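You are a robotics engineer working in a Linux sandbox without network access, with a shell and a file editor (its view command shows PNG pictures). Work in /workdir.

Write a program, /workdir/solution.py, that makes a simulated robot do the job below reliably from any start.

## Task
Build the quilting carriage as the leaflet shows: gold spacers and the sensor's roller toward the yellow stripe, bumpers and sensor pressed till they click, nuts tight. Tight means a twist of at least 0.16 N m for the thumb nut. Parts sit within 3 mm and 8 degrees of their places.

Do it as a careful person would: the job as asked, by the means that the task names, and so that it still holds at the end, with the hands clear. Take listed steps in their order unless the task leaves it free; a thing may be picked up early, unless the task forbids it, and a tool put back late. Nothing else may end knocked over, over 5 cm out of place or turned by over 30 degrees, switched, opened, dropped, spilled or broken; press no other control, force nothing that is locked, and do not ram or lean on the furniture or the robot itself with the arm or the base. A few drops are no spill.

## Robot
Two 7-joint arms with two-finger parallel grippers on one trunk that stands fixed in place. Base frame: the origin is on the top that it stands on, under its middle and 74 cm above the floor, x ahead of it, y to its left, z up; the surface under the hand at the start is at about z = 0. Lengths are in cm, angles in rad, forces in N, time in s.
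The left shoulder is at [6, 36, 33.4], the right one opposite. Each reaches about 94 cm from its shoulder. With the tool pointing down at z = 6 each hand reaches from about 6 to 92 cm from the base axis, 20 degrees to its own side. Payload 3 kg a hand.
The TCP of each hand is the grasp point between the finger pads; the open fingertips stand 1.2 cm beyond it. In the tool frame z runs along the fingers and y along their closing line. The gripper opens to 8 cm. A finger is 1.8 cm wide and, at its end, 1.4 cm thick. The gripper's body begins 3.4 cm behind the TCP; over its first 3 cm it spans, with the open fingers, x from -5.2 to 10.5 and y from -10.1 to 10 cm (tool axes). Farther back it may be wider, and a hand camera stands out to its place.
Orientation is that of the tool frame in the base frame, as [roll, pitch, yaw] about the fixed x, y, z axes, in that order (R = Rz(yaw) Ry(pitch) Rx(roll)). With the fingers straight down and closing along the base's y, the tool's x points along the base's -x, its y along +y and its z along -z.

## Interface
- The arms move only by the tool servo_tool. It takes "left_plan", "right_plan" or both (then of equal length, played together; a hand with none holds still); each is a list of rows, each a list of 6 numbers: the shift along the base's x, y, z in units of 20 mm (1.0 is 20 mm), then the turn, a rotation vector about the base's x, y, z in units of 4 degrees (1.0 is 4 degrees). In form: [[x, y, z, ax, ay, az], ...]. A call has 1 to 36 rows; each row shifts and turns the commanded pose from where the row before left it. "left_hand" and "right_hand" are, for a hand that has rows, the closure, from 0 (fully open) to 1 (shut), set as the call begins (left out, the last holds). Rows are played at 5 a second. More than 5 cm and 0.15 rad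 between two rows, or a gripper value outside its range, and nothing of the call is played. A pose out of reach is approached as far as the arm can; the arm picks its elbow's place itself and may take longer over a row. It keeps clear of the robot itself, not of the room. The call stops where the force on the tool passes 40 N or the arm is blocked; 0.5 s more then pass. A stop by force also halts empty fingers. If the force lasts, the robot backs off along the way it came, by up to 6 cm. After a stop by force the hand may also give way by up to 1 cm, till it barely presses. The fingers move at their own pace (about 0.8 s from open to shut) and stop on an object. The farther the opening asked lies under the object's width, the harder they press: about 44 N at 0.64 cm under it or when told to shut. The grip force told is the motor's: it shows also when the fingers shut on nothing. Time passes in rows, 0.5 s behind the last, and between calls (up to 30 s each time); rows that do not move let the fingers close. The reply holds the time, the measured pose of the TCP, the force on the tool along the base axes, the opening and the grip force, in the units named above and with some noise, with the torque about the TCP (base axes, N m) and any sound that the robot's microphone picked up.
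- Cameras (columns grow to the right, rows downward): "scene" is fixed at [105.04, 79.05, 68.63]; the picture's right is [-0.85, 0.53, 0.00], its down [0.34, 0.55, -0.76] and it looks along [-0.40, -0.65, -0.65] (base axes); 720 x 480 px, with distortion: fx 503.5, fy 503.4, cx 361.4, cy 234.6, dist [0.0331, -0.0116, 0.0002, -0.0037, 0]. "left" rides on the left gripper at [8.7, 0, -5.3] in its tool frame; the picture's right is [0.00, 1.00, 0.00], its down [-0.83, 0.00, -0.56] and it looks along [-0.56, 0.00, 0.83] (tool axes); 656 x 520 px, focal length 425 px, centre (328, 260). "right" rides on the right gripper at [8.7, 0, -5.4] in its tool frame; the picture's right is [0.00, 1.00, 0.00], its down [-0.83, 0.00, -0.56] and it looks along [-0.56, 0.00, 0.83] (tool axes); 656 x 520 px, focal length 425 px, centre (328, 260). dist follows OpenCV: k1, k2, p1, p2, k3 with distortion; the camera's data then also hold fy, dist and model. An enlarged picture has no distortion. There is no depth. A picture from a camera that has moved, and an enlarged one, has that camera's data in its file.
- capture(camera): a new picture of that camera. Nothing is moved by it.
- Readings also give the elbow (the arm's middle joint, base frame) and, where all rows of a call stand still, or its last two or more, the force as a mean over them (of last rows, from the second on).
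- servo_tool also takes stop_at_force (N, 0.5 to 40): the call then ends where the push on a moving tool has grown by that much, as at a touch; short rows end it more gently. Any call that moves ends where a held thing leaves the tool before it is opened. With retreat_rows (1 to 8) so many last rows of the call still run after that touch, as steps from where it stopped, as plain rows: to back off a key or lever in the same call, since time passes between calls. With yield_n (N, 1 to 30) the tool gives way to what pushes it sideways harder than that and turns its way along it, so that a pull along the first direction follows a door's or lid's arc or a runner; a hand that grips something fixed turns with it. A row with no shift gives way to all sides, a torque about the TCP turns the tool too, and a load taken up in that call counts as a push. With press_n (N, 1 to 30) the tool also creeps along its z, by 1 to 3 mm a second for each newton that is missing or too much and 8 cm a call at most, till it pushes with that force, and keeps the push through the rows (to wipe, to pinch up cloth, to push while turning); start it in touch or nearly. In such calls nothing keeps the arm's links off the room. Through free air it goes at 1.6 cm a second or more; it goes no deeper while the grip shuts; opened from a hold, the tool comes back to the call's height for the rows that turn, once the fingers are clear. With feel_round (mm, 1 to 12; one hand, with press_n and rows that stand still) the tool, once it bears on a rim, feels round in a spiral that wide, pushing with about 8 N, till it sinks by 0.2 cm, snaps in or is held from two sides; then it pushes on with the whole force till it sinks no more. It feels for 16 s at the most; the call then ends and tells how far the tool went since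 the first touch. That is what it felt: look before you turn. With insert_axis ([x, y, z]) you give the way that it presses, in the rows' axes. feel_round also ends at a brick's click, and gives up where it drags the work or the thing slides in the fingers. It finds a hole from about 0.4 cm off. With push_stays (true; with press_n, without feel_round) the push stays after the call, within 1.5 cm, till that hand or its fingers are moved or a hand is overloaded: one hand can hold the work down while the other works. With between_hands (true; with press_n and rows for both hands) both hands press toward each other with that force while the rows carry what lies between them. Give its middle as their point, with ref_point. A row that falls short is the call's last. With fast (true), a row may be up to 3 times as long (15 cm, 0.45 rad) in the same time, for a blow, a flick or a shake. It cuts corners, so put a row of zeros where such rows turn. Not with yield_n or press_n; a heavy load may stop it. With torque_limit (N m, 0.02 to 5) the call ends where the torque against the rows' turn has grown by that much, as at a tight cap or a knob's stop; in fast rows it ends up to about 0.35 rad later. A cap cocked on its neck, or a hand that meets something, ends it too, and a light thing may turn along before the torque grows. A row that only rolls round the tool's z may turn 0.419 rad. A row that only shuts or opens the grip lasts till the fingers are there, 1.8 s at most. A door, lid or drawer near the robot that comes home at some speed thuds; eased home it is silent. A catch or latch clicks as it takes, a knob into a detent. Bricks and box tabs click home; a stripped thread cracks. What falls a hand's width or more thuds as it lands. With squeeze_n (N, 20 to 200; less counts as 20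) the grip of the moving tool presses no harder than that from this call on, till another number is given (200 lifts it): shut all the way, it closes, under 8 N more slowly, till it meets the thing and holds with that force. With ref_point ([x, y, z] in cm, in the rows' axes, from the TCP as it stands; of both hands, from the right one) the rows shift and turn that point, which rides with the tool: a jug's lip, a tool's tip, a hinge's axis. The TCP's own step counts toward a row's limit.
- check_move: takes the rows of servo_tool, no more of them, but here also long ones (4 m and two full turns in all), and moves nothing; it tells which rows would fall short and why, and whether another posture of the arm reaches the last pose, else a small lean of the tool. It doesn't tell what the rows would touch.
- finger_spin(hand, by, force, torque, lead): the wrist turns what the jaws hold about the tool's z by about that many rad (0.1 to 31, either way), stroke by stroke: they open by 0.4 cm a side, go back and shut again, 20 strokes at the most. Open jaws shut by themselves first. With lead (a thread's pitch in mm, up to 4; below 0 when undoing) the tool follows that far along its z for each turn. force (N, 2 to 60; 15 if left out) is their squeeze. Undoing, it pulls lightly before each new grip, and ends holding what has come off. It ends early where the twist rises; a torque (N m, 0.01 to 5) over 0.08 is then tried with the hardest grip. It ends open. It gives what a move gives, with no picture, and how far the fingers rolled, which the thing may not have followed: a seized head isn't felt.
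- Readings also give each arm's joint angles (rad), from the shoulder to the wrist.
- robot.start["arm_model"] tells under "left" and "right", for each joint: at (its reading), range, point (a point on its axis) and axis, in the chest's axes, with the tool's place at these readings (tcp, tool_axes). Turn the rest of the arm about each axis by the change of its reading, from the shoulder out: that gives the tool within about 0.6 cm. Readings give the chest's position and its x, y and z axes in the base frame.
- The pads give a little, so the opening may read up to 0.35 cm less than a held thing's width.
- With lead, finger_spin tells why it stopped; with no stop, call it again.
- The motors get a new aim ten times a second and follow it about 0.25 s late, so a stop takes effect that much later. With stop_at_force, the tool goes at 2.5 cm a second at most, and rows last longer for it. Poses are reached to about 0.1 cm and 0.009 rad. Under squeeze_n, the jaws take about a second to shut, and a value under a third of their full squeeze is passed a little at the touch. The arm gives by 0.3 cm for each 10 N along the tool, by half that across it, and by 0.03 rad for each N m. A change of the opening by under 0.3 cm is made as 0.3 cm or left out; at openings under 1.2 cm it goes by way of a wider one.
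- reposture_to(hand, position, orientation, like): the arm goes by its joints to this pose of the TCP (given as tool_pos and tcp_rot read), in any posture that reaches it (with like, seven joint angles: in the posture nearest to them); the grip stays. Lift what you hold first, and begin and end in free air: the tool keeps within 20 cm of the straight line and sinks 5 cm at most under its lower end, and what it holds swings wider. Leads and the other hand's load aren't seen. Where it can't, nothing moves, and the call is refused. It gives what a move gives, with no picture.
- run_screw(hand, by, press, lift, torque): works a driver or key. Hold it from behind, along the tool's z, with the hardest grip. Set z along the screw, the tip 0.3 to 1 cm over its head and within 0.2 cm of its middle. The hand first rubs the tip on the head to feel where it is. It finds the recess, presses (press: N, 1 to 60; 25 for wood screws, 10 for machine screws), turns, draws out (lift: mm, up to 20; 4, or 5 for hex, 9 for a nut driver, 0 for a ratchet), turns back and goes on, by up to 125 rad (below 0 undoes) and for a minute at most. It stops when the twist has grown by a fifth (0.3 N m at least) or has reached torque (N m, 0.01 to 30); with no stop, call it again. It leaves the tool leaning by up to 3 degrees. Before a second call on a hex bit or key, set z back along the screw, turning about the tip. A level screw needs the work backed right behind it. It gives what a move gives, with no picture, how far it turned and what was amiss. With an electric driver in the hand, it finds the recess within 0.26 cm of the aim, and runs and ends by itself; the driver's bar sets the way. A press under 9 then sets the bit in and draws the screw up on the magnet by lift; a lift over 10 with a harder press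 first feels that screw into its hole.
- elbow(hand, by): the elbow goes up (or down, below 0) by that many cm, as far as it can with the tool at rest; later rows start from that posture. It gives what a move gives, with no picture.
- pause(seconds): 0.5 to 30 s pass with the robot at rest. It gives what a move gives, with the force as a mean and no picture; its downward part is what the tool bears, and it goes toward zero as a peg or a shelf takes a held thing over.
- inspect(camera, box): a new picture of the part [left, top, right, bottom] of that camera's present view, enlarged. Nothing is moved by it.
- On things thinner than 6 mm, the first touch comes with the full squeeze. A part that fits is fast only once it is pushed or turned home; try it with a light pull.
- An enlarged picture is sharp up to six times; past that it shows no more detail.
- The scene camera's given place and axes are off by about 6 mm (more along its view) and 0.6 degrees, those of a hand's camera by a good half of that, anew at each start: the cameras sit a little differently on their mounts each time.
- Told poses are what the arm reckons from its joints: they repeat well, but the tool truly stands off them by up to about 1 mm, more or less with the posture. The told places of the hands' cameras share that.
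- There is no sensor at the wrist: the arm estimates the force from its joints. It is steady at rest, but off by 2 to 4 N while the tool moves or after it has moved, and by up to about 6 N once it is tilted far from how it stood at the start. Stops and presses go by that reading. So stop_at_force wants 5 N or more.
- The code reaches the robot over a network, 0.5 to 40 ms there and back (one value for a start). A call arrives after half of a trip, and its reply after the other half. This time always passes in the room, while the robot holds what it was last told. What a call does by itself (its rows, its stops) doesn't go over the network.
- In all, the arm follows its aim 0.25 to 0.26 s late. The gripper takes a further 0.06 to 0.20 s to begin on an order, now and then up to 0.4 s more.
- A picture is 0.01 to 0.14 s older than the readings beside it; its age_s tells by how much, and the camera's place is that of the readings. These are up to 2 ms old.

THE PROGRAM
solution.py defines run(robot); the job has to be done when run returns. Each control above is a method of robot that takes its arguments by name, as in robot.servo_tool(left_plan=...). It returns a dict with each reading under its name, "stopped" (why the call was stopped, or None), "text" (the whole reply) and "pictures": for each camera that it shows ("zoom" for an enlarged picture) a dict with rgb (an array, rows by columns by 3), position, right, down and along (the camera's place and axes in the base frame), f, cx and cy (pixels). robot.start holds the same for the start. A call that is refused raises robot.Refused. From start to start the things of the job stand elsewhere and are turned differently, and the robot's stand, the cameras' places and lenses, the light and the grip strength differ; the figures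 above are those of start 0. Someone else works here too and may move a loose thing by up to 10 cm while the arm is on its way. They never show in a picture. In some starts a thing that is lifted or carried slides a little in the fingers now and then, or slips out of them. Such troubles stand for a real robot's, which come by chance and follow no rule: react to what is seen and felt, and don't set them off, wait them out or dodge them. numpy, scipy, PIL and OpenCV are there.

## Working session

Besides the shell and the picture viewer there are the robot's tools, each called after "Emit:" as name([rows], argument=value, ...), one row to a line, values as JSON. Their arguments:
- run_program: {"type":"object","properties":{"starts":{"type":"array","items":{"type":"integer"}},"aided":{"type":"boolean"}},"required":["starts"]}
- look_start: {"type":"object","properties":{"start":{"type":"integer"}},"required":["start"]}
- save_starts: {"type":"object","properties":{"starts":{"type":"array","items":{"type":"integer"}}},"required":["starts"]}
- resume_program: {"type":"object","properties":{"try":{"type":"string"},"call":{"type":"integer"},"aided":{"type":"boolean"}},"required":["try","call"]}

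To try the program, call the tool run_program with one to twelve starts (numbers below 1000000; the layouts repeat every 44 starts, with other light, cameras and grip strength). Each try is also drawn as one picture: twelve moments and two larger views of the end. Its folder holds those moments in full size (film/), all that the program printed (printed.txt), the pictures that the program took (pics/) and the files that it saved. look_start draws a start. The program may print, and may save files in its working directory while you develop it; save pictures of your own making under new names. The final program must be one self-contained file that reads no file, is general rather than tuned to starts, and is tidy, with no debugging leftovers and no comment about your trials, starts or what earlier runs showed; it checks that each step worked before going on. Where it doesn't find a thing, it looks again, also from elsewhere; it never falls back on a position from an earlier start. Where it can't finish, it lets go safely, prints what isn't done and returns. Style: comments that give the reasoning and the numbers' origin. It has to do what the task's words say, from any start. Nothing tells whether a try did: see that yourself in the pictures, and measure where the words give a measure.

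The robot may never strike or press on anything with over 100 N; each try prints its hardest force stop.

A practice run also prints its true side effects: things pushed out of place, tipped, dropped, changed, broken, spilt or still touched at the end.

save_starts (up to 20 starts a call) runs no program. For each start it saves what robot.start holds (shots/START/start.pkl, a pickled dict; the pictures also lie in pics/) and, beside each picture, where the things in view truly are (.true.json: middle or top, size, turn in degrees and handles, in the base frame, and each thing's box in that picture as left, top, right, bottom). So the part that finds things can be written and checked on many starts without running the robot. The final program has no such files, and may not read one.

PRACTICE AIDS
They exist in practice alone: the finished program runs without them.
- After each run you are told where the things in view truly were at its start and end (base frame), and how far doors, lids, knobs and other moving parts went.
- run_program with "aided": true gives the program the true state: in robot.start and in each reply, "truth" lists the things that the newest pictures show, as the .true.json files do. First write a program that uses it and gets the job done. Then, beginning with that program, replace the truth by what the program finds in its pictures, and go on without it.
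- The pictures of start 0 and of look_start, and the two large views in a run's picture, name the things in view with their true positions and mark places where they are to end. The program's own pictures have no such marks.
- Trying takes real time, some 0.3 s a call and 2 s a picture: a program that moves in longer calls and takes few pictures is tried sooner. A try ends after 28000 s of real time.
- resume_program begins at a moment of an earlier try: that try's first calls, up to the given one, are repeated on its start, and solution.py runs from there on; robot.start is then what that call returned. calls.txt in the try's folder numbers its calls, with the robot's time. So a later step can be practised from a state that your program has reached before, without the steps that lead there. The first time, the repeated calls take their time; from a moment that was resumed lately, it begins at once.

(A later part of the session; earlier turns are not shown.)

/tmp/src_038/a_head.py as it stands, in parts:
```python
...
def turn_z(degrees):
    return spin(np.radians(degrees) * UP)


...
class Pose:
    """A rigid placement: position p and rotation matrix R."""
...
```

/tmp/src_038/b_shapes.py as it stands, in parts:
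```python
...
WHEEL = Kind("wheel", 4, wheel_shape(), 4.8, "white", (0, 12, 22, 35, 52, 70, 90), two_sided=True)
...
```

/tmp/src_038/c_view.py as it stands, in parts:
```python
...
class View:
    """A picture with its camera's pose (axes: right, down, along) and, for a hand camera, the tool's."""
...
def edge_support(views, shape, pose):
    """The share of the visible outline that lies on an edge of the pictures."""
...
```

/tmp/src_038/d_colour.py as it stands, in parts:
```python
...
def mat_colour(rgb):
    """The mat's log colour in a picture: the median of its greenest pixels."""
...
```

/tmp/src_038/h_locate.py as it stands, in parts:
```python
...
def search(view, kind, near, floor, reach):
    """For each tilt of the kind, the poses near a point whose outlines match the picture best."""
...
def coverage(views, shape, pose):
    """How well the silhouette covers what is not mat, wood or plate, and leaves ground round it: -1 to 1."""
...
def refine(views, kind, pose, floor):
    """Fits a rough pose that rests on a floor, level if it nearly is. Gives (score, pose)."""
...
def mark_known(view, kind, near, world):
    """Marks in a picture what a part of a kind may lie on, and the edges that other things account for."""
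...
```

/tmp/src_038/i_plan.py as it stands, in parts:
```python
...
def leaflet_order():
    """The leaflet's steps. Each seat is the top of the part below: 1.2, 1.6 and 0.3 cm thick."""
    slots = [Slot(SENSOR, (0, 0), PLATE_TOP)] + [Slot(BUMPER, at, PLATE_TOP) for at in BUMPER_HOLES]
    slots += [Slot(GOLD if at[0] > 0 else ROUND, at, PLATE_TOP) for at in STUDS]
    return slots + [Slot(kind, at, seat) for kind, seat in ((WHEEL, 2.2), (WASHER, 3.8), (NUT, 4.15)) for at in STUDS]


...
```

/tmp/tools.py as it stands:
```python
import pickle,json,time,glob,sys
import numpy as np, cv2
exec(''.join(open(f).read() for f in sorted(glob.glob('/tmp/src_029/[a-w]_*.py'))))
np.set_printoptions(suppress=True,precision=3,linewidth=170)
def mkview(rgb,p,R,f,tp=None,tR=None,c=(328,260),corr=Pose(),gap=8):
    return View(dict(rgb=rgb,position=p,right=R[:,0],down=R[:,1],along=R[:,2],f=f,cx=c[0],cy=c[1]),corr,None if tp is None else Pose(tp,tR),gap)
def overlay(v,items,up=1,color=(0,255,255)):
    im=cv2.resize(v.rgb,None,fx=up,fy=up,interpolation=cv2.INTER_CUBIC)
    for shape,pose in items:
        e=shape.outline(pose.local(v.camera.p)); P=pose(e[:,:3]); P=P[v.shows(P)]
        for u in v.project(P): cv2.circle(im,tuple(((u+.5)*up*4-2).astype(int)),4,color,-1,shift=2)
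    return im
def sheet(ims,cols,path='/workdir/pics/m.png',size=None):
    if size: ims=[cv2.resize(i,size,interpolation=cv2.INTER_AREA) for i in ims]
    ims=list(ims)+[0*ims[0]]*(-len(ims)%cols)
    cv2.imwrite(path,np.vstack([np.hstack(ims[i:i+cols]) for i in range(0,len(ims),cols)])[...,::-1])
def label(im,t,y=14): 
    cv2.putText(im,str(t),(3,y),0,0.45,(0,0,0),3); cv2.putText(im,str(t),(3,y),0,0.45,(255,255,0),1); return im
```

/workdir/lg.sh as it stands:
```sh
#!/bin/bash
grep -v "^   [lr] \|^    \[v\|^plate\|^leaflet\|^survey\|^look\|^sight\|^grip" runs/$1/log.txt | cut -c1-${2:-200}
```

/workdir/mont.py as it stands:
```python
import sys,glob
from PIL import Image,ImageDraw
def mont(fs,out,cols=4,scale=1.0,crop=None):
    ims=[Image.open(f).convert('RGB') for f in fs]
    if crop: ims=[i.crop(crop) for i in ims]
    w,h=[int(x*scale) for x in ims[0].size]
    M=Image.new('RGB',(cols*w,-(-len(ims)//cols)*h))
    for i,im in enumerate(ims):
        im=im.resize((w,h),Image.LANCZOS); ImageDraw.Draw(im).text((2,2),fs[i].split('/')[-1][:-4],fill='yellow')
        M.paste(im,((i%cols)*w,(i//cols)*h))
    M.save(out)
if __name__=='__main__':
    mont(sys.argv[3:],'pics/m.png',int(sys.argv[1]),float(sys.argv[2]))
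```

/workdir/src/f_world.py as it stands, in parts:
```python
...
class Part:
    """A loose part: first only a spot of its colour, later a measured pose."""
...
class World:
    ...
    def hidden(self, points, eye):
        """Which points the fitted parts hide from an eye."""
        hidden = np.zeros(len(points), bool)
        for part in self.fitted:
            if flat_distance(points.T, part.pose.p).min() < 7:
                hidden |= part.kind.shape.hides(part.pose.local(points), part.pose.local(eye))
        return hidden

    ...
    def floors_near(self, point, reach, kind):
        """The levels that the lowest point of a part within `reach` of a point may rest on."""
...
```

```bash
cd /workdir && for s in 275 297; do echo == $s; ./lg.sh 038_start$s 170 | sed -n '/TROUBLE the wheel/,$p' | head -30; grep -A12 "TROUBLE the wheel" runs/038_start$s/log.txt >/dev/null; done; grep -h "sit right" runs/03[45]*/printed.txt; python mont.py 3 0.75 runs/038_start275/v053_verify.jpg runs/038_start297/v042_verify.jpg runs/038_start276/v031_verify.jpg runs/040_start7/v055_look.jpg runs/040_start7/v056_look.jpg runs/040_start7/v057_look.jpg
```

```text
== 275
TROUBLE the wheel at (-5.5, 7.5) on the plate does not sit right
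gap [30.01 42.42  1.  ] 22 71
gap [ 29.27 -31.65   1.  ] 21 49
UNWIND left 0.021141954563546506 [-0.574, -0.469, -0.014, 2.525, -0.009, 1.086, -0.23] 579.2
gap [ 74.26 -40.     1.  ] 8 15
gap [29.17 63.97  1.  ] 7 7
===== wheel at (-5.5, 7.5) on the plate 591.2 1205
plan left [50.24 21.4   3.83] 15 0.0 6.0 1.26  (array([ 55.54, -10.26,   2.38]), 30, 6.0, 2, None) 1221
plan left [ 55.62 -10.31   2.26] -15 0.0 6.0 0.19  None 1268
VERIFY wheel at (-5.5, 7.5) on the plate 0.86 [ 0.02  0.04 -0.  ] 0.3 0
axis 0.04
===== wheel at (-5.5, -7.5) on the plate 648.2 1325
plan right [ 56.92 -30.5    1.46] -15 0.0 6.0 1.26  None 1342
VERIFY wheel at (-5.5, -7.5) on the plate 0.87 [ 0.1   0.16 -0.  ] 0.4 0
axis 0.05
UNWIND right -0.0020958413926166486 [-0.565, -0.471, -0.021, 2.529, -0.009, 1.082, -0.234] 688.6
== 297
TROUBLE the wheel at (5.5, 7.5) on the plate does not sit right
gap [ 31.4  -30.63   1.  ] 27 46
UNWIND left 0.06356225183826325 [-0.572, -0.468, -0.014, 2.525, -0.009, 1.086, -0.234] 474.0
gap [31.49 49.38  1.  ] 10 18
===== wheel at (5.5, 7.5) on the plate 481.1 889
top [57.8  16.45  1.85] [] 897
plan left [63.48 23.79  3.83] 15 0.0 6.0 1.16  (array([ 58.24, -10.26,   2.38]), 30, 6.0, 2, None) 902
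plan left [ 58.39 -10.25   2.26] -15 0.0 6.0 0.19  None 938
VERIFY wheel at (5.5, 7.5) on the plate 0.88 [ 0.06 -0.05 -0.  ] 0.4 0
axis 0.06
===== wheel at (5.5, -7.5) on the plate 537.8 985
plan left [ 51.01 -21.03   2.26] 0 0.0 6.0 0.19  None 992
VERIFY wheel at (5.5, -7.5) on the plate 0.87 [ 0.04 -0.03 -0.  ] 0.3 0
axis 0.01
===== wheel at (-5.5, 7.5) on the plate 566.6 1041
plan left [ 37.9  -19.84   1.46] -15 0.0 6.0 2.11  None 1046
VERIFY wheel at (-5.5, 7.5) on the plate 0.88 [ 0.09  0.01 -0.  ] 0.5 0
axis 0.07
===== wheel at (-5.5, -7.5) on the plate 595.0 1094
plan right [ 42.76 -30.75   1.46] -15 0.0 6.0 2.0  None 1105
VERIFY wheel at (-5.5, -7.5) on the plate 0.87 [ 0.02 -0.03 -0.  ] 0.3 0
axis 0.04
```

View /workdir/pics/m.png

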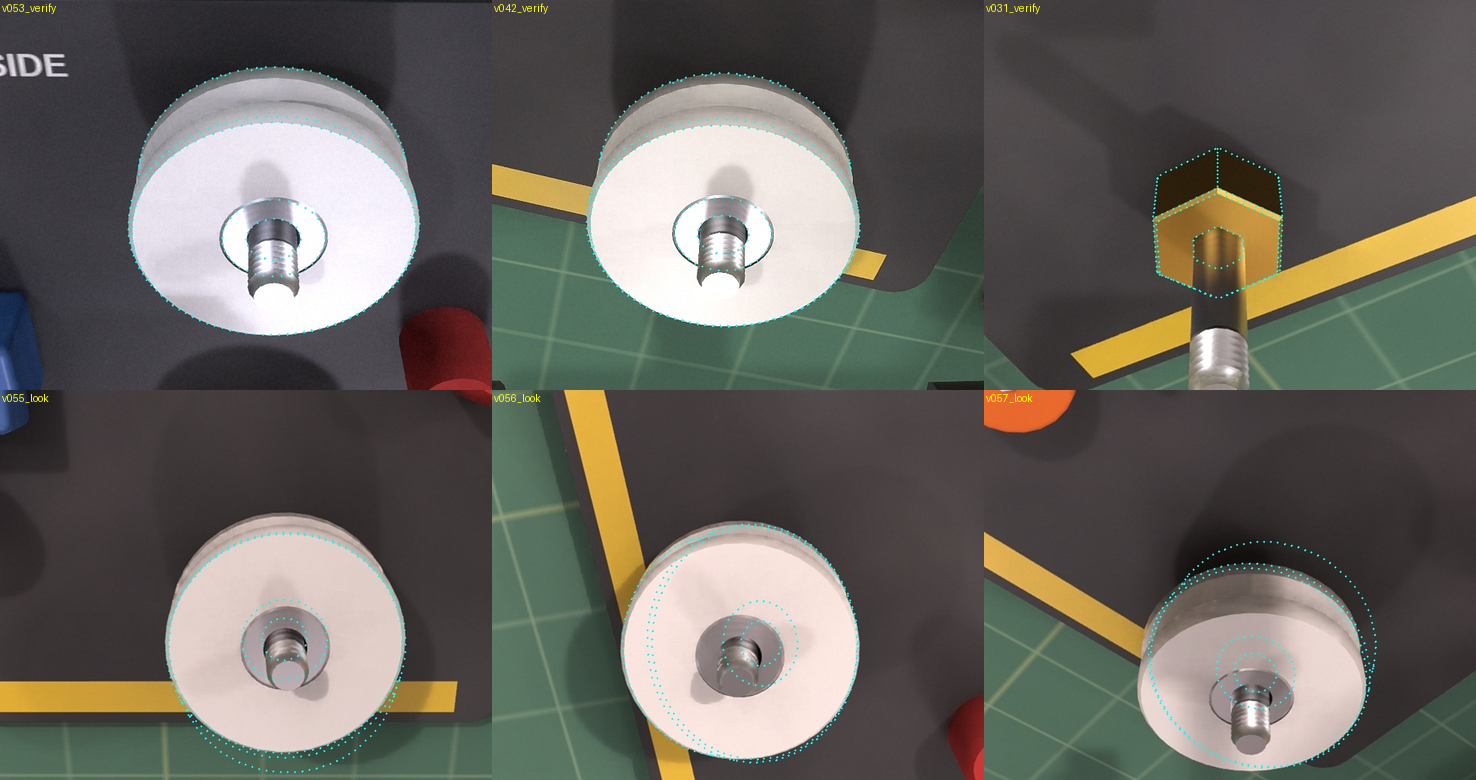

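```bash
cd /workdir && cat tools.py; cat src/c_view.py; ls runs/040_start7/pics | wc -l; ls runs/040_start7/pics | sed -n 1,8p; grep -n "inspect" runs/040_start7/calls.txt | sed -n 52,58p
```

```text
import pickle,json,time,glob,sys
import numpy as np, cv2
exec(''.join(open(f).read() for f in sorted(glob.glob('/workdir/src/[a-w]_*.py'))))
np.set_printoptions(suppress=True,precision=3,linewidth=170)
def mkview(rgb,p,R,f,tp=None,tR=None,c=(328,260),corr=Pose(),gap=8):
    return View(dict(rgb=rgb,position=p,right=R[:,0],down=R[:,1],along=R[:,2],f=f,cx=c[0],cy=c[1]),corr,None if tp is None else Pose(tp,tR),gap)
def overlay(v,items,up=1,color=(0,255,255)):
    im=cv2.resize(v.rgb,None,fx=up,fy=up,interpolation=cv2.INTER_CUBIC)
    for shape,pose in items:
        e=shape.outline(pose.local(v.camera.p)); P=pose(e[:,:3]); P=P[v.shows(P)]
        for u in v.project(P): cv2.circle(im,tuple(((u+.5)*up*4-2).astype(int)),4,color,-1,shift=2)
    return im
def sheet(ims,cols,path='/workdir/pics/m.png',size=None):
    if size: ims=[cv2.resize(i,size,interpolation=cv2.INTER_AREA) for i in ims]
    ims=list(ims)+[0*ims[0]]*(-len(ims)%cols)
    cv2.imwrite(path,np.vstack([np.hstack(ims[i:i+cols]) for i in range(0,len(ims),cols)])[...,::-1])
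def label(im,t,y=14): 
    cv2.putText(im,str(t),(3,y),0,0.45,(0,0,0),3); cv2.putText(im,str(t),(3,y),0,0.45,(255,255,0),1); return im
# ---------------------------------------------------------------- pictures and outline fitting

class View:
    """A picture with its camera's pose (axes: right, down, along) and, for a hand camera, the tool's."""

    def __init__(self, picture, correction=Pose(), tool=None, gap=8.0, mat=None):
        self.rgb = np.ascontiguousarray(picture["rgb"], np.uint8)
        axes = np.stack([picture["right"], picture["down"], picture["along"]], 1)
        self.told = Pose(picture["position"], Rotation.from_matrix(axes).as_matrix())
        self.camera = self.told @ correction
        self.f = picture["f"]
        self.centre = np.array([picture["cx"], picture["cy"]])
        if picture.get("dist") is not None:
            lens = np.array([[self.f, 0, self.centre[0]], [0, picture["fy"], self.centre[1]], [0, 0, 1]])
            self.rgb = cv2.undistort(self.rgb, lens, np.array(picture["dist"], float))
        self.tool = tool
        self.fingers = Shape()
        if tool is not None:
            for y0, y1 in ((gap / 2 - 0.05, gap / 2 + 3), (-gap / 2 - 3, -gap / 2 + 0.05)):
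                self.fingers.prism(rectangle(-1.2, 1.2, y0, y1), -4, 1.35)
        self.smooth = cv2.GaussianBlur(self.rgb.astype(np.float32), (0, 0), 1.0)
        self.masked = np.zeros(self.rgb.shape[:2], np.uint8)    # known things, left out of charts and fits
        self.ground = None                                      # where it shows bare ground, once that is asked
        self.mat = mat_colour(self.rgb) if mat is None else mat

    def project(self, points):
        c = self.camera.local(points)
        return self.centre + self.f * c[..., :2] / np.maximum(c[..., 2:], 1e-3)

    def on_level(self, pixel, z):
        """Where the ray through a pixel meets the level z."""
        ray = self.camera.R @ np.r_[(np.asarray(pixel) - self.centre) / self.f, 1]
        return self.camera.p + ray * (z - self.camera.p[2]) / ray[2]

    def scale(self, point):
        """Pixels to the cm at a point."""
        return self.f / max(self.camera.local(point)[2], 1e-3)

    def shows(self, points, border=3):
        uv = self.project(points)
        seen = ((uv > border) & (uv < np.array(self.rgb.shape[1::-1]) - 1 - border)).all(1)
        if self.tool is not None:
            seen &= ~self.fingers.hides(self.tool.local(points), self.tool.local(self.camera.p))
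        return seen

    def silhouette(self, solids):
        """A mask of convex solids, each given by its corners."""
        mask = np.zeros(self.rgb.shape[:2], np.uint8)
        for corners in solids:
            if self.camera.local(corners)[:, 2].min() > 1:
                cv2.fillConvexPoly(mask, cv2.convexHull(self.project(corners).round().astype(np.int32)), 1)
        return mask

    def sample(self, image, uv):
        uv = uv.astype(np.float32)
        return cv2.remap(image, uv[..., 0], uv[..., 1], cv2.INTER_LINEAR, borderMode=cv2.BORDER_REPLICATE)


def match_edges(view, shape, pose, reach):
    """Looks for an edge across each visible sample of the outline, up to `reach` cm to either side.

    Gives the samples (own frame), their normals in the picture, the pixels found, the samples'
    weights and how clear each edge is (0 to 1).
    """
    edges = shape.outline(pose.local(view.camera.p))
    edges = edges[view.shows(pose(edges[:, :3]))]
    if not len(edges):
        return np.zeros((0, 3)), np.zeros((0, 2)), np.zeros((0, 2)), np.zeros(0), np.zeros(0)
    uv = view.project(pose(edges[:, :3]))
    along = unit(view.project(pose(edges[:, :3] + 0.01 * edges[:, 3:6])) - uv)
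    normal = along[:, ::-1] * [1, -1]
    span = max(2.0, reach * view.scale(pose.p))
    steps = np.arange(-np.ceil(span) - 2, np.ceil(span) + 2.5)
    across = uv[:, None] + steps[None, :, None] * normal[:, None]
    profile = sum(view.sample(view.smooth, across + k * along[:, None]) for k in (-1.5, 0, 1.5)) / 3
    slope = np.linalg.norm(profile[:, 2:] - profile[:, :-2], axis=2) / 2
    slope /= profile.mean((1, 2))[:, None] + 20    # relative to the brightness, so that shade does not weaken an edge
    inner, steps = slope[:, 1:-1], steps[2:-2]
    peak = (inner >= slope[:, :-2]) & (inner > slope[:, 2:])
    best = (peak * np.sqrt(inner) * np.exp(-(steps / span) ** 2)).argmax(1)
    rows = np.arange(len(uv))
    a, b, c = (slope[rows, best + k] for k in range(3))
    offset = steps[best] + np.clip((a - c) / (2 * np.minimum(a - 2 * b + c, -1e-9)), -0.5, 0.5)
    # Grain and wood fibres give slopes of up to 0.015 a pixel, the parts' edges 0.04 and more.
    clear = peak[rows, best] * np.clip((b - 0.012) / 0.03, 0, 1)
    found = uv + offset[:, None] * normal
    # Another thing's edge tells nothing for this one, and little against it.
    known = view.sample(view.masked, found[None])[0] > 0
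    return edges[:, :3], normal, found, edges[:, 6] * np.where(known, 0.3, 1), clear * ~known


def edge_support(views, shape, pose):
    """The share of the visible outline that lies on an edge of the pictures."""
    hit = total = 0.0
    for view in views:
        points, normal, found, weight, clear = match_edges(view, shape, pose, 0.04)
        miss = ((found - view.project(pose(points))) * normal).sum(1) / max(1.0, 0.035 * view.scale(pose.p))
        hit += (weight * clear * np.exp(-0.5 * miss ** 2)).sum()
        total += weight.sum()
    return hit / max(total, 10.0)


def fit_pose(views, shape, pose, play, floor=None, reaches=(0.2, 0.15, 0.1, 0.07, 0.05, 0.04, 0.03), frame=np.eye(3)):
    """Draws a pose onto the pictures' edges.

    `play` is how far the start may be off: three shifts (cm) and three turns (degrees) in the axes
    of `frame`. With `floor`, the thing's lowest point is taken to rest at that level.
    """
    sigma = np.r_[play[:3], np.radians(play[3:])]
    prior = np.kron(np.eye(2), frame.T) / sigma[:, None]
    start = pose
    for reach in reaches:
        drift = np.r_[pose.p - start.p, Rotation.from_matrix(pose.R @ start.R.T).as_rotvec()]
        rows, misses = [prior], [-prior @ drift]
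        for view in views:
            points, normal, found, weight, clear = match_edges(view, shape, pose, reach)
            world = pose(points)
            c = view.camera.local(world)
            slope = np.c_[normal, -(normal * c[:, :2]).sum(1) / c[:, 2]] * view.f / c[:, 2:] @ view.camera.R.T
            miss = ((found - view.project(world)) * normal).sum(1)
            scale = view.scale(pose.p)
            trust = np.sqrt(weight * clear / (1 + (miss / max(0.8, 0.4 * reach * scale)) ** 2) ** 2)
            trust /= max(1.0, 0.04 * scale)    # one sample is good to about a pixel or 0.4 mm
            rows.append(np.c_[slope, np.cross(world - pose.p, slope)] * trust[:, None])
            misses.append(miss * trust)
        if floor is not None:
            rows.append(np.array([[0, 0, 1, 0, 0, 0]]) / 0.02)
            misses.append([(floor + shape.lowest(pose.R) - pose.p[2]) / 0.02])
        step = np.linalg.lstsq(np.vstack(rows), np.concatenate(misses), rcond=None)[0]
        pose = Pose(pose.p + step[:3], spin(step[3:]) @ pose.R)
    return pose


class Chart:
    """A level of the world as a picture from straight above: rows run along x, columns along y."""

    def __init__(self, low, high, per_cm):
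        self.low, self.per_cm = np.array(low[:2], float), per_cm
        axes = [np.arange(low[k], high[k], 1 / per_cm) for k in (0, 1)]
        self.xy = np.stack(np.meshgrid(*axes, indexing="ij"), -1)

    def points(self, z):
        return np.dstack([self.xy, np.full(self.xy.shape[:2], z)])

    def draw(self, view, z):
        """The view's colours at level z, and where it shows that level."""
        points = self.points(z)
        blur = 0.4 * view.scale(points.mean((0, 1))) / self.per_cm
        image = view.rgb.astype(np.float32)
        if 0.6 < blur < 8:
            image = cv2.GaussianBlur(image, (0, 0), blur)
        uv = view.project(points)
        seen = view.shows(points.reshape(-1, 3)).reshape(points.shape[:2])
        return view.sample(image, uv), seen & (view.sample(view.masked, uv) == 0)

    def cell(self, point):
        return np.round((np.asarray(point)[..., :2] - self.low) * self.per_cm).astype(int)

    def point(self, cell, z=0.0):
        return np.r_[self.low + np.asarray(cell) / self.per_cm, z]


410
000_left.json
000_left.png
000_right.json
000_right.png
000_scene.json
000_scene.png
005_right.json
005_right.png
458:458 548.7 s inspect
467:467 560.2 s inspect
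476:476 570.6 s inspect
517:517 619.0 s inspect
520:520 622.7 s inspect
523:523 625.9 s inspect
526:526 630.4 s inspect
```

```bash
cd /workdir && ls runs/040_start7/pics | grep zoom | sed -n '100,124p' | tr '\n' ' '; cat runs/040_start7/pics/$(ls runs/040_start7/pics | grep "zoom.json" | sed -n 55p); grep "^calib" runs/040_start7/log.txt; cat src/d_colour.py | sed -n 1,60p
```

```text
345_zoom.png 349_zoom.json 349_zoom.png 352_zoom.json 352_zoom.png 355_zoom.json 355_zoom.png 358_zoom.json 358_zoom.png 362_zoom.json 362_zoom.png 378_zoom.json 378_zoom.png 382_zoom.json 382_zoom.png 392_zoom.json 392_zoom.png 401_zoom.json 401_zoom.png 404_zoom.json 404_zoom.png 408_zoom.json 408_zoom.png 424_zoom.json 424_zoom.png {"position": [35.1, 4.57, 13.99], "right": [-0.0622, 0.9981, -0.0004], "down": [0.9434, 0.0589, 0.3263], "along": [0.3257, 0.02, -0.9453], "f": 1730.5, "cx": 334.1, "cy": -6.9, "age_s": 0.027}calib [-0.24 -0.38  0.07  0.    0.   -0.   56.04 13.99  0.03  0.05 -0.   -0.  ] 1.44 5
calib [-0.3   0.   -0.16 -0.   -0.   -0.   55.97 13.95 -0.03  0.    0.   -0.  ] 2.54 6
# ---------------------------------------------------------------- colours

class Colours:
    """Tells the materials apart by log(R/G), log(B/G) and log(G), each taken relative to the green mat.

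    The mat is in every wide picture, so this cancels the camera's cast and exposure. Measured values:
    mat (0, 0, 0), plate (0.36, 0.19, -0.5), wood (0.46, -0.07, 0.3), paper and steel (0.35, 0.15, any).
    """

    def __init__(self, rgb, mat):
        r, g, b = np.moveaxis(np.log(rgb.astype(np.float32) + 4), -1, 0)
        red, blue, light = r - g - mat[0], b - g - mat[1], g - mat[2]
        self.mat = (red < 0.17) & (blue < 0.17)
        self.wood = (red > 0.3) & (red < 0.68) & (blue > -0.24) & (blue < 0.05) & (light > -0.7)
        self.grey = (red > 0.17) & (red < 0.55) & (blue > 0.05) & (blue < 0.32)
        self.yellow = (red > 0.25) & (red < 0.95) & (blue < -0.27)
        self.dark = self.grey & (light < 0.05)
        self.black = self.grey & (light < -0.25)
        self.pale = self.grey & (light > -0.1)
        self.ground = self.mat | self.wood
        self.white = self.grey & (light > 0.1)
        self.steel = self.grey & ~self.black
        self.gold = self.yellow
        self.crimson = (red > 1.2) & (blue > -0.3) & (blue < 0.42)
        self.purple = (red > 0.58) & (red < 1.45) & (blue > 0.27) & (blue > 0.33 * red)
        self.azure = (blue > 0.42) & (red < 0.35)


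def mat_colour(rgb):
    """The mat's log colour in a picture: the median of its greenest pixels."""
    r, g, b = np.log(rgb[::3, ::3].reshape(-1, 3).astype(np.float32) + 4).T
    green = (r - g < -0.14) & (b - g < -0.04) & (g > 3.8)
    if green.sum() < 200:
        return np.array([-0.27, -0.17, 4.75])    # the usual value
    return np.median(np.stack([r - g, b - g, g], 1)[green], 0)


def material_maps(views, chart, z, names):
    """For each material, the share of the views that show it at each place. Near and steep views count most."""
    maps, total = dict.fromkeys(names, 0.0), 1e-9
    for view in views:
        rgb, seen = chart.draw(view, z)
        colours = Colours(rgb, view.mat)
        ray = view.camera.p - chart.points(z)
        weight = seen * (30 * ray[..., 2] / (ray ** 2).sum(2)) ** 4
        for name in names:
            maps[name] = maps[name] + getattr(colours, name) * weight
        total = total + weight
    return {name: (maps[name] / total).astype(np.float32) for name in names}


def find_pattern(chart, maps, patches, yaws, allowed=True):
    """The best place and yaw for a pattern of (rectangle, material, weight) patches, with its score."""
    half = int(max(np.linalg.norm(rectangle(*box), axis=1).max() for box, _, _ in patches) * chart.per_cm) + 1
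    grid = np.stack(np.meshgrid(*[np.arange(-half, half + 1) / chart.per_cm] * 2, indexing="ij"), -1)
    best = (-np.inf, None)
    for yaw in yaws:
        x, y = np.moveaxis(grid @ turn_z(yaw)[:2, :2], -1, 0)
        kernels = {}
        for (x0, x1, y0, y1), name, weight in patches:
```

```bash
cd /workdir && cat > t19.py <<'E'
from tools import *
def load(path,corr):
    d=json.load(open(path+'.json')); d={k:np.array(v) if isinstance(v,list) else v for k,v in d.items()}
    d['rgb']=cv2.imread(path+'.png')[...,::-1]
    return d
d=load('runs/040_start7/pics/517_zoom',None)
wide=[load(f[:-5],None) for f in sorted(glob.glob('runs/040_start7/pics/0[1-4]*_left.json'))]
mat=np.median([mat_colour(w['rgb']) for w in wide],0)
v=View(d,Pose([-0.3,0,-0.16]),mat=mat)
w=World(Pose([55.87,13.76,0],turn_z(0.11)))
for s in leaflet_order()[:7]: w.fitted.append(Part(s.kind,s.pose(w),located=True))
for near in ([61,21,2.1],[61.3,21.3,1.4],[61.3,21.3,0.7]):
    near=np.array(near); v.ground=None
    mark_known(v,WHEEL,near,w)
    floors=w.floors_near(near,1.6+2.4,WHEEL); middle=min(floors,key=lambda f:abs(f+0.8-near[2])); print(floors,middle)
    poses=search(v,WHEEL,near,middle,1.6)
    for pose in poses:
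        for fl in w.floors_near(pose.p,WHEEL.radius,WHEEL):
            s,p=refine([v],WHEEL,pose,fl)
            if s>0.7 or pose.tilt<1: print('  ',round(pose.tilt),pose.p,fl,'->',round(s,2),p.p,round(p.tilt),round(edge_support([v],WHEEL.shape,p),2),round(coverage([v],WHEEL.shape,p),2),w.hidden(p.p[None],v.camera.p))
print(refine([v],WHEEL,Pose([61.37,21.3,3]),2.2))
sheet([overlay(v,[(WHEEL.shape,Pose([61.37,21.3,3]))]),np.dstack([v.ground*255,v.masked*255,v.masked*0]).astype(np.uint8)],2)
E
python t19.py
```

```text
Traceback (most recent call last):
  File "/workdir/t19.py", line 6, in <module>
    d=load('runs/040_start7/pics/517_zoom',None)
  File "/workdir/t19.py", line 3, in load
    d=json.load(open(path+'.json')); d={k:np.array(v) if isinstance(v,list) else v for k,v in d.items()}
                ~~~~^^^^^^^^^^^^^^
FileNotFoundError: [Errno 2] No such file or directory: 'runs/040_start7/pics/517_zoom.json'
```

```bash
cd /workdir && python - <<'E'
import json,glob
for f in sorted(glob.glob('runs/040_start7/pics/*zoom.json')):
    d=json.load(open(f)); p=d['position']
    if 50<p[0]<72 and 10<p[1]<33 and p[2]>15: print(f,p,d['along'])
E
ls runs/040_start7/pics | tail -3
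```

```text
runs/040_start7/pics/1001_zoom.json [55.4, 18.86, 21.26] [0.3874, 0.1393, -0.9113]
runs/040_start7/pics/1004_zoom.json [58.05, 25.63, 21.26] [0.2032, -0.3569, -0.9118]
runs/040_start7/pics/1007_zoom.json [64.99, 24.43, 21.24] [-0.3121, -0.2646, -0.9125]
runs/040_start7/pics/1016_zoom.json [57.82, 23.78, 18.97] [0.2053, -0.3548, -0.9121]
runs/040_start7/pics/1019_zoom.json [63.59, 23.74, 18.95] [-0.2056, -0.3536, -0.9125]
runs/040_start7/pics/1088_zoom.json [52.94, 23.59, 15.02] [0.5434, -0.1488, -0.8262]
runs/040_start7/pics/1117_zoom.json [52.85, 23.44, 15.09] [0.5454, -0.1451, -0.8256]
runs/040_start7/pics/159_zoom.json [50.48, 15.11, 20.44] [0.388, -0.1415, -0.9108]
runs/040_start7/pics/194_zoom.json [63.94, 25.52, 18.92] [0.3858, 0.1427, -0.9114]
runs/040_start7/pics/319_zoom.json [52.95, 18.97, 23.17] [0.2112, -0.3547, -0.9108]
runs/040_start7/pics/322_zoom.json [68.43, 18.18, 18.93] [0.2063, -0.3552, -0.9117]
runs/040_start7/pics/509_zoom.json [67.51, 27.44, 15.07] [-0.3964, -0.3946, -0.829]
runs/040_start7/pics/519_zoom.json [67.35, 27.39, 15.93] [-0.3926, -0.3982, -0.829]
runs/040_start7/pics/561_zoom.json [55.35, 20.77, 18.9] [0.4105, 0.0014, -0.9119]
runs/040_start7/pics/564_zoom.json [59.8, 15.32, 18.94] [0.0777, 0.4057, -0.9108]
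runs/040_start7/pics/567_zoom.json [52.03, 13.4, 15.98] [0.5344, 0.4473, -0.7172]
runs/040_start7/pics/842_zoom.json [50.17, 15.82, 23.42] [0.3886, -0.1429, -0.9103]
runs/040_start7/pics/925_zoom.json [60.06, 27.11, 18.9] [0.0754, -0.4037, -0.9117]
runs/040_start7/pics/928_zoom.json [55.53, 21.43, 18.92] [0.4149, 0.0004, -0.9099]
runs/040_start7/pics/931_zoom.json [52.2, 28.92, 15.99] [0.5382, -0.4457, -0.7153]
runs/040_start7/pics/948_zoom.json [55.2, 27.52, 15.14] [0.3992, -0.3983, -0.8258]
runs/040_start7/pics/957_zoom.json [55.24, 27.46, 15.87] [0.3987, -0.3988, -0.8259]
runs/040_start7/pics/998_zoom.json [50.31, 11.61, 23.1] [0.3905, 0.1414, -0.9096]
992_right.png
998_zoom.json
998_zoom.png
```

```bash
cd /workdir && sed -i 's/517_zoom/561_zoom/' t19.py && python t19.py
```

```text
[0.0, 1.0, np.float64(2.2)] 1.0
   22 [61.472 21.423  2.615] 1.0 -> 0.79 [61.451 21.442  2.8  ] 28 0.4 0.79 [False]
   22 [61.472 21.423  2.615] 2.2 -> 0.72 [60.952 21.458  4.185] 35 0.32 0.81 [False]
   12 [61.67  21.445  2.267] 2.2 -> 0.88 [61.187 21.361  3.435] 11 0.45 0.86 [False]
   35 [61.33  21.341  2.992] 1.0 -> 0.95 [61.356 21.345  2.927] 32 0.5 0.88 [False]
   35 [61.33  21.341  2.992] 1.0 -> 0.9 [61.344 21.377  2.933] 33 0.47 0.87 [False]
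   35 [61.33  21.341  2.992] 2.2 -> 0.72 [60.939 21.231  4.323] 41 0.32 0.81 [False]
   22 [61.472 21.423  2.615] 1.0 -> 0.72 [61.528 21.442  2.514] 19 0.39 0.67 [False]
   22 [61.736 21.43   2.615] 1.0 -> 0.72 [61.84  21.425  2.401] 16 0.49 0.48 [False]
   22 [61.736 21.43   2.615] 2.2 -> 0.75 [61.233 21.371  3.829] 22 0.37 0.76 [False]
   52 [61.136 21.262  3.341] 1.0 -> 0.86 [61.167 21.281  3.281] 49 0.42 0.89 [False]
   0 [61.917 21.28   1.8  ] 1.0 -> 0.52 [61.911 21.256  1.8  ] 0 0.29 0.38 [ True]
   0 [61.917 21.28   1.8  ] 2.2 -> 1.09 [61.347 21.317  2.998] 0 0.61 0.88 [False]
[0.0, 1.0, np.float64(2.2)] 1.0
   22 [61.507 21.373  2.615] 2.2 -> 0.76 [61.002 21.435  4.114] 32 0.35 0.82 [False]
   35 [61.426 21.354  2.992] 1.0 -> 0.72 [61.45  21.36   2.655] 23 0.33 0.78 [False]
   12 [61.703 21.454  2.267] 2.2 -> 0.88 [61.22  21.345  3.38 ] 10 0.46 0.85 [False]
   35 [61.303 21.351  2.992] 1.0 -> 0.95 [61.357 21.351  2.916] 32 0.51 0.88 [False]
   35 [61.303 21.351  2.992] 1.0 -> 0.91 [61.339 21.371  2.932] 33 0.47 0.87 [False]
   35 [61.303 21.351  2.992] 2.2 -> 0.71 [60.928 21.226  4.329] 41 0.31 0.81 [False]
   22 [61.507 21.373  2.615] 1.0 -> 0.73 [61.559 21.426  2.468] 18 0.4 0.65 [False]
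   22 [61.507 21.373  2.615] 2.2 -> 0.76 [61.05  21.236  3.862] 23 0.33 0.85 [False]
   22 [61.761 21.379  2.615] 1.0 -> 0.72 [61.834 21.415  2.412] 16 0.48 0.48 [False]
   22 [61.761 21.379  2.615] 2.2 -> 0.74 [61.231 21.29   3.854] 23 0.37 0.75 [False]
   0 [61.882 21.233  1.8  ] 1.0 -> 0.52 [61.865 21.195  1.8  ] 0 0.28 0.39 [ True]
   0 [61.882 21.233  1.8  ] 2.2 -> 1.02 [61.344 21.296  2.998] 0 0.55 0.87 [False]
[0.0, 1.0, np.float64(2.2)] 0.0
   22 [62.082 21.584  1.615] 2.2 -> 0.82 [61.214 21.439  3.512] 14 0.43 0.8 [False]
   0 [61.398 21.36   0.8  ] 1.0 -> 0.48 [61.161 21.324  1.801] 0 0.25 0.39 [ True]
   0 [61.398 21.36   0.8  ] 2.2 -> 0.34 [60.718 21.27   3.   ] 0 0.09 0.44 [False]
(np.float64(1.3336734302660112), <tools.Pose object at 0x7f61167dd070>)
```

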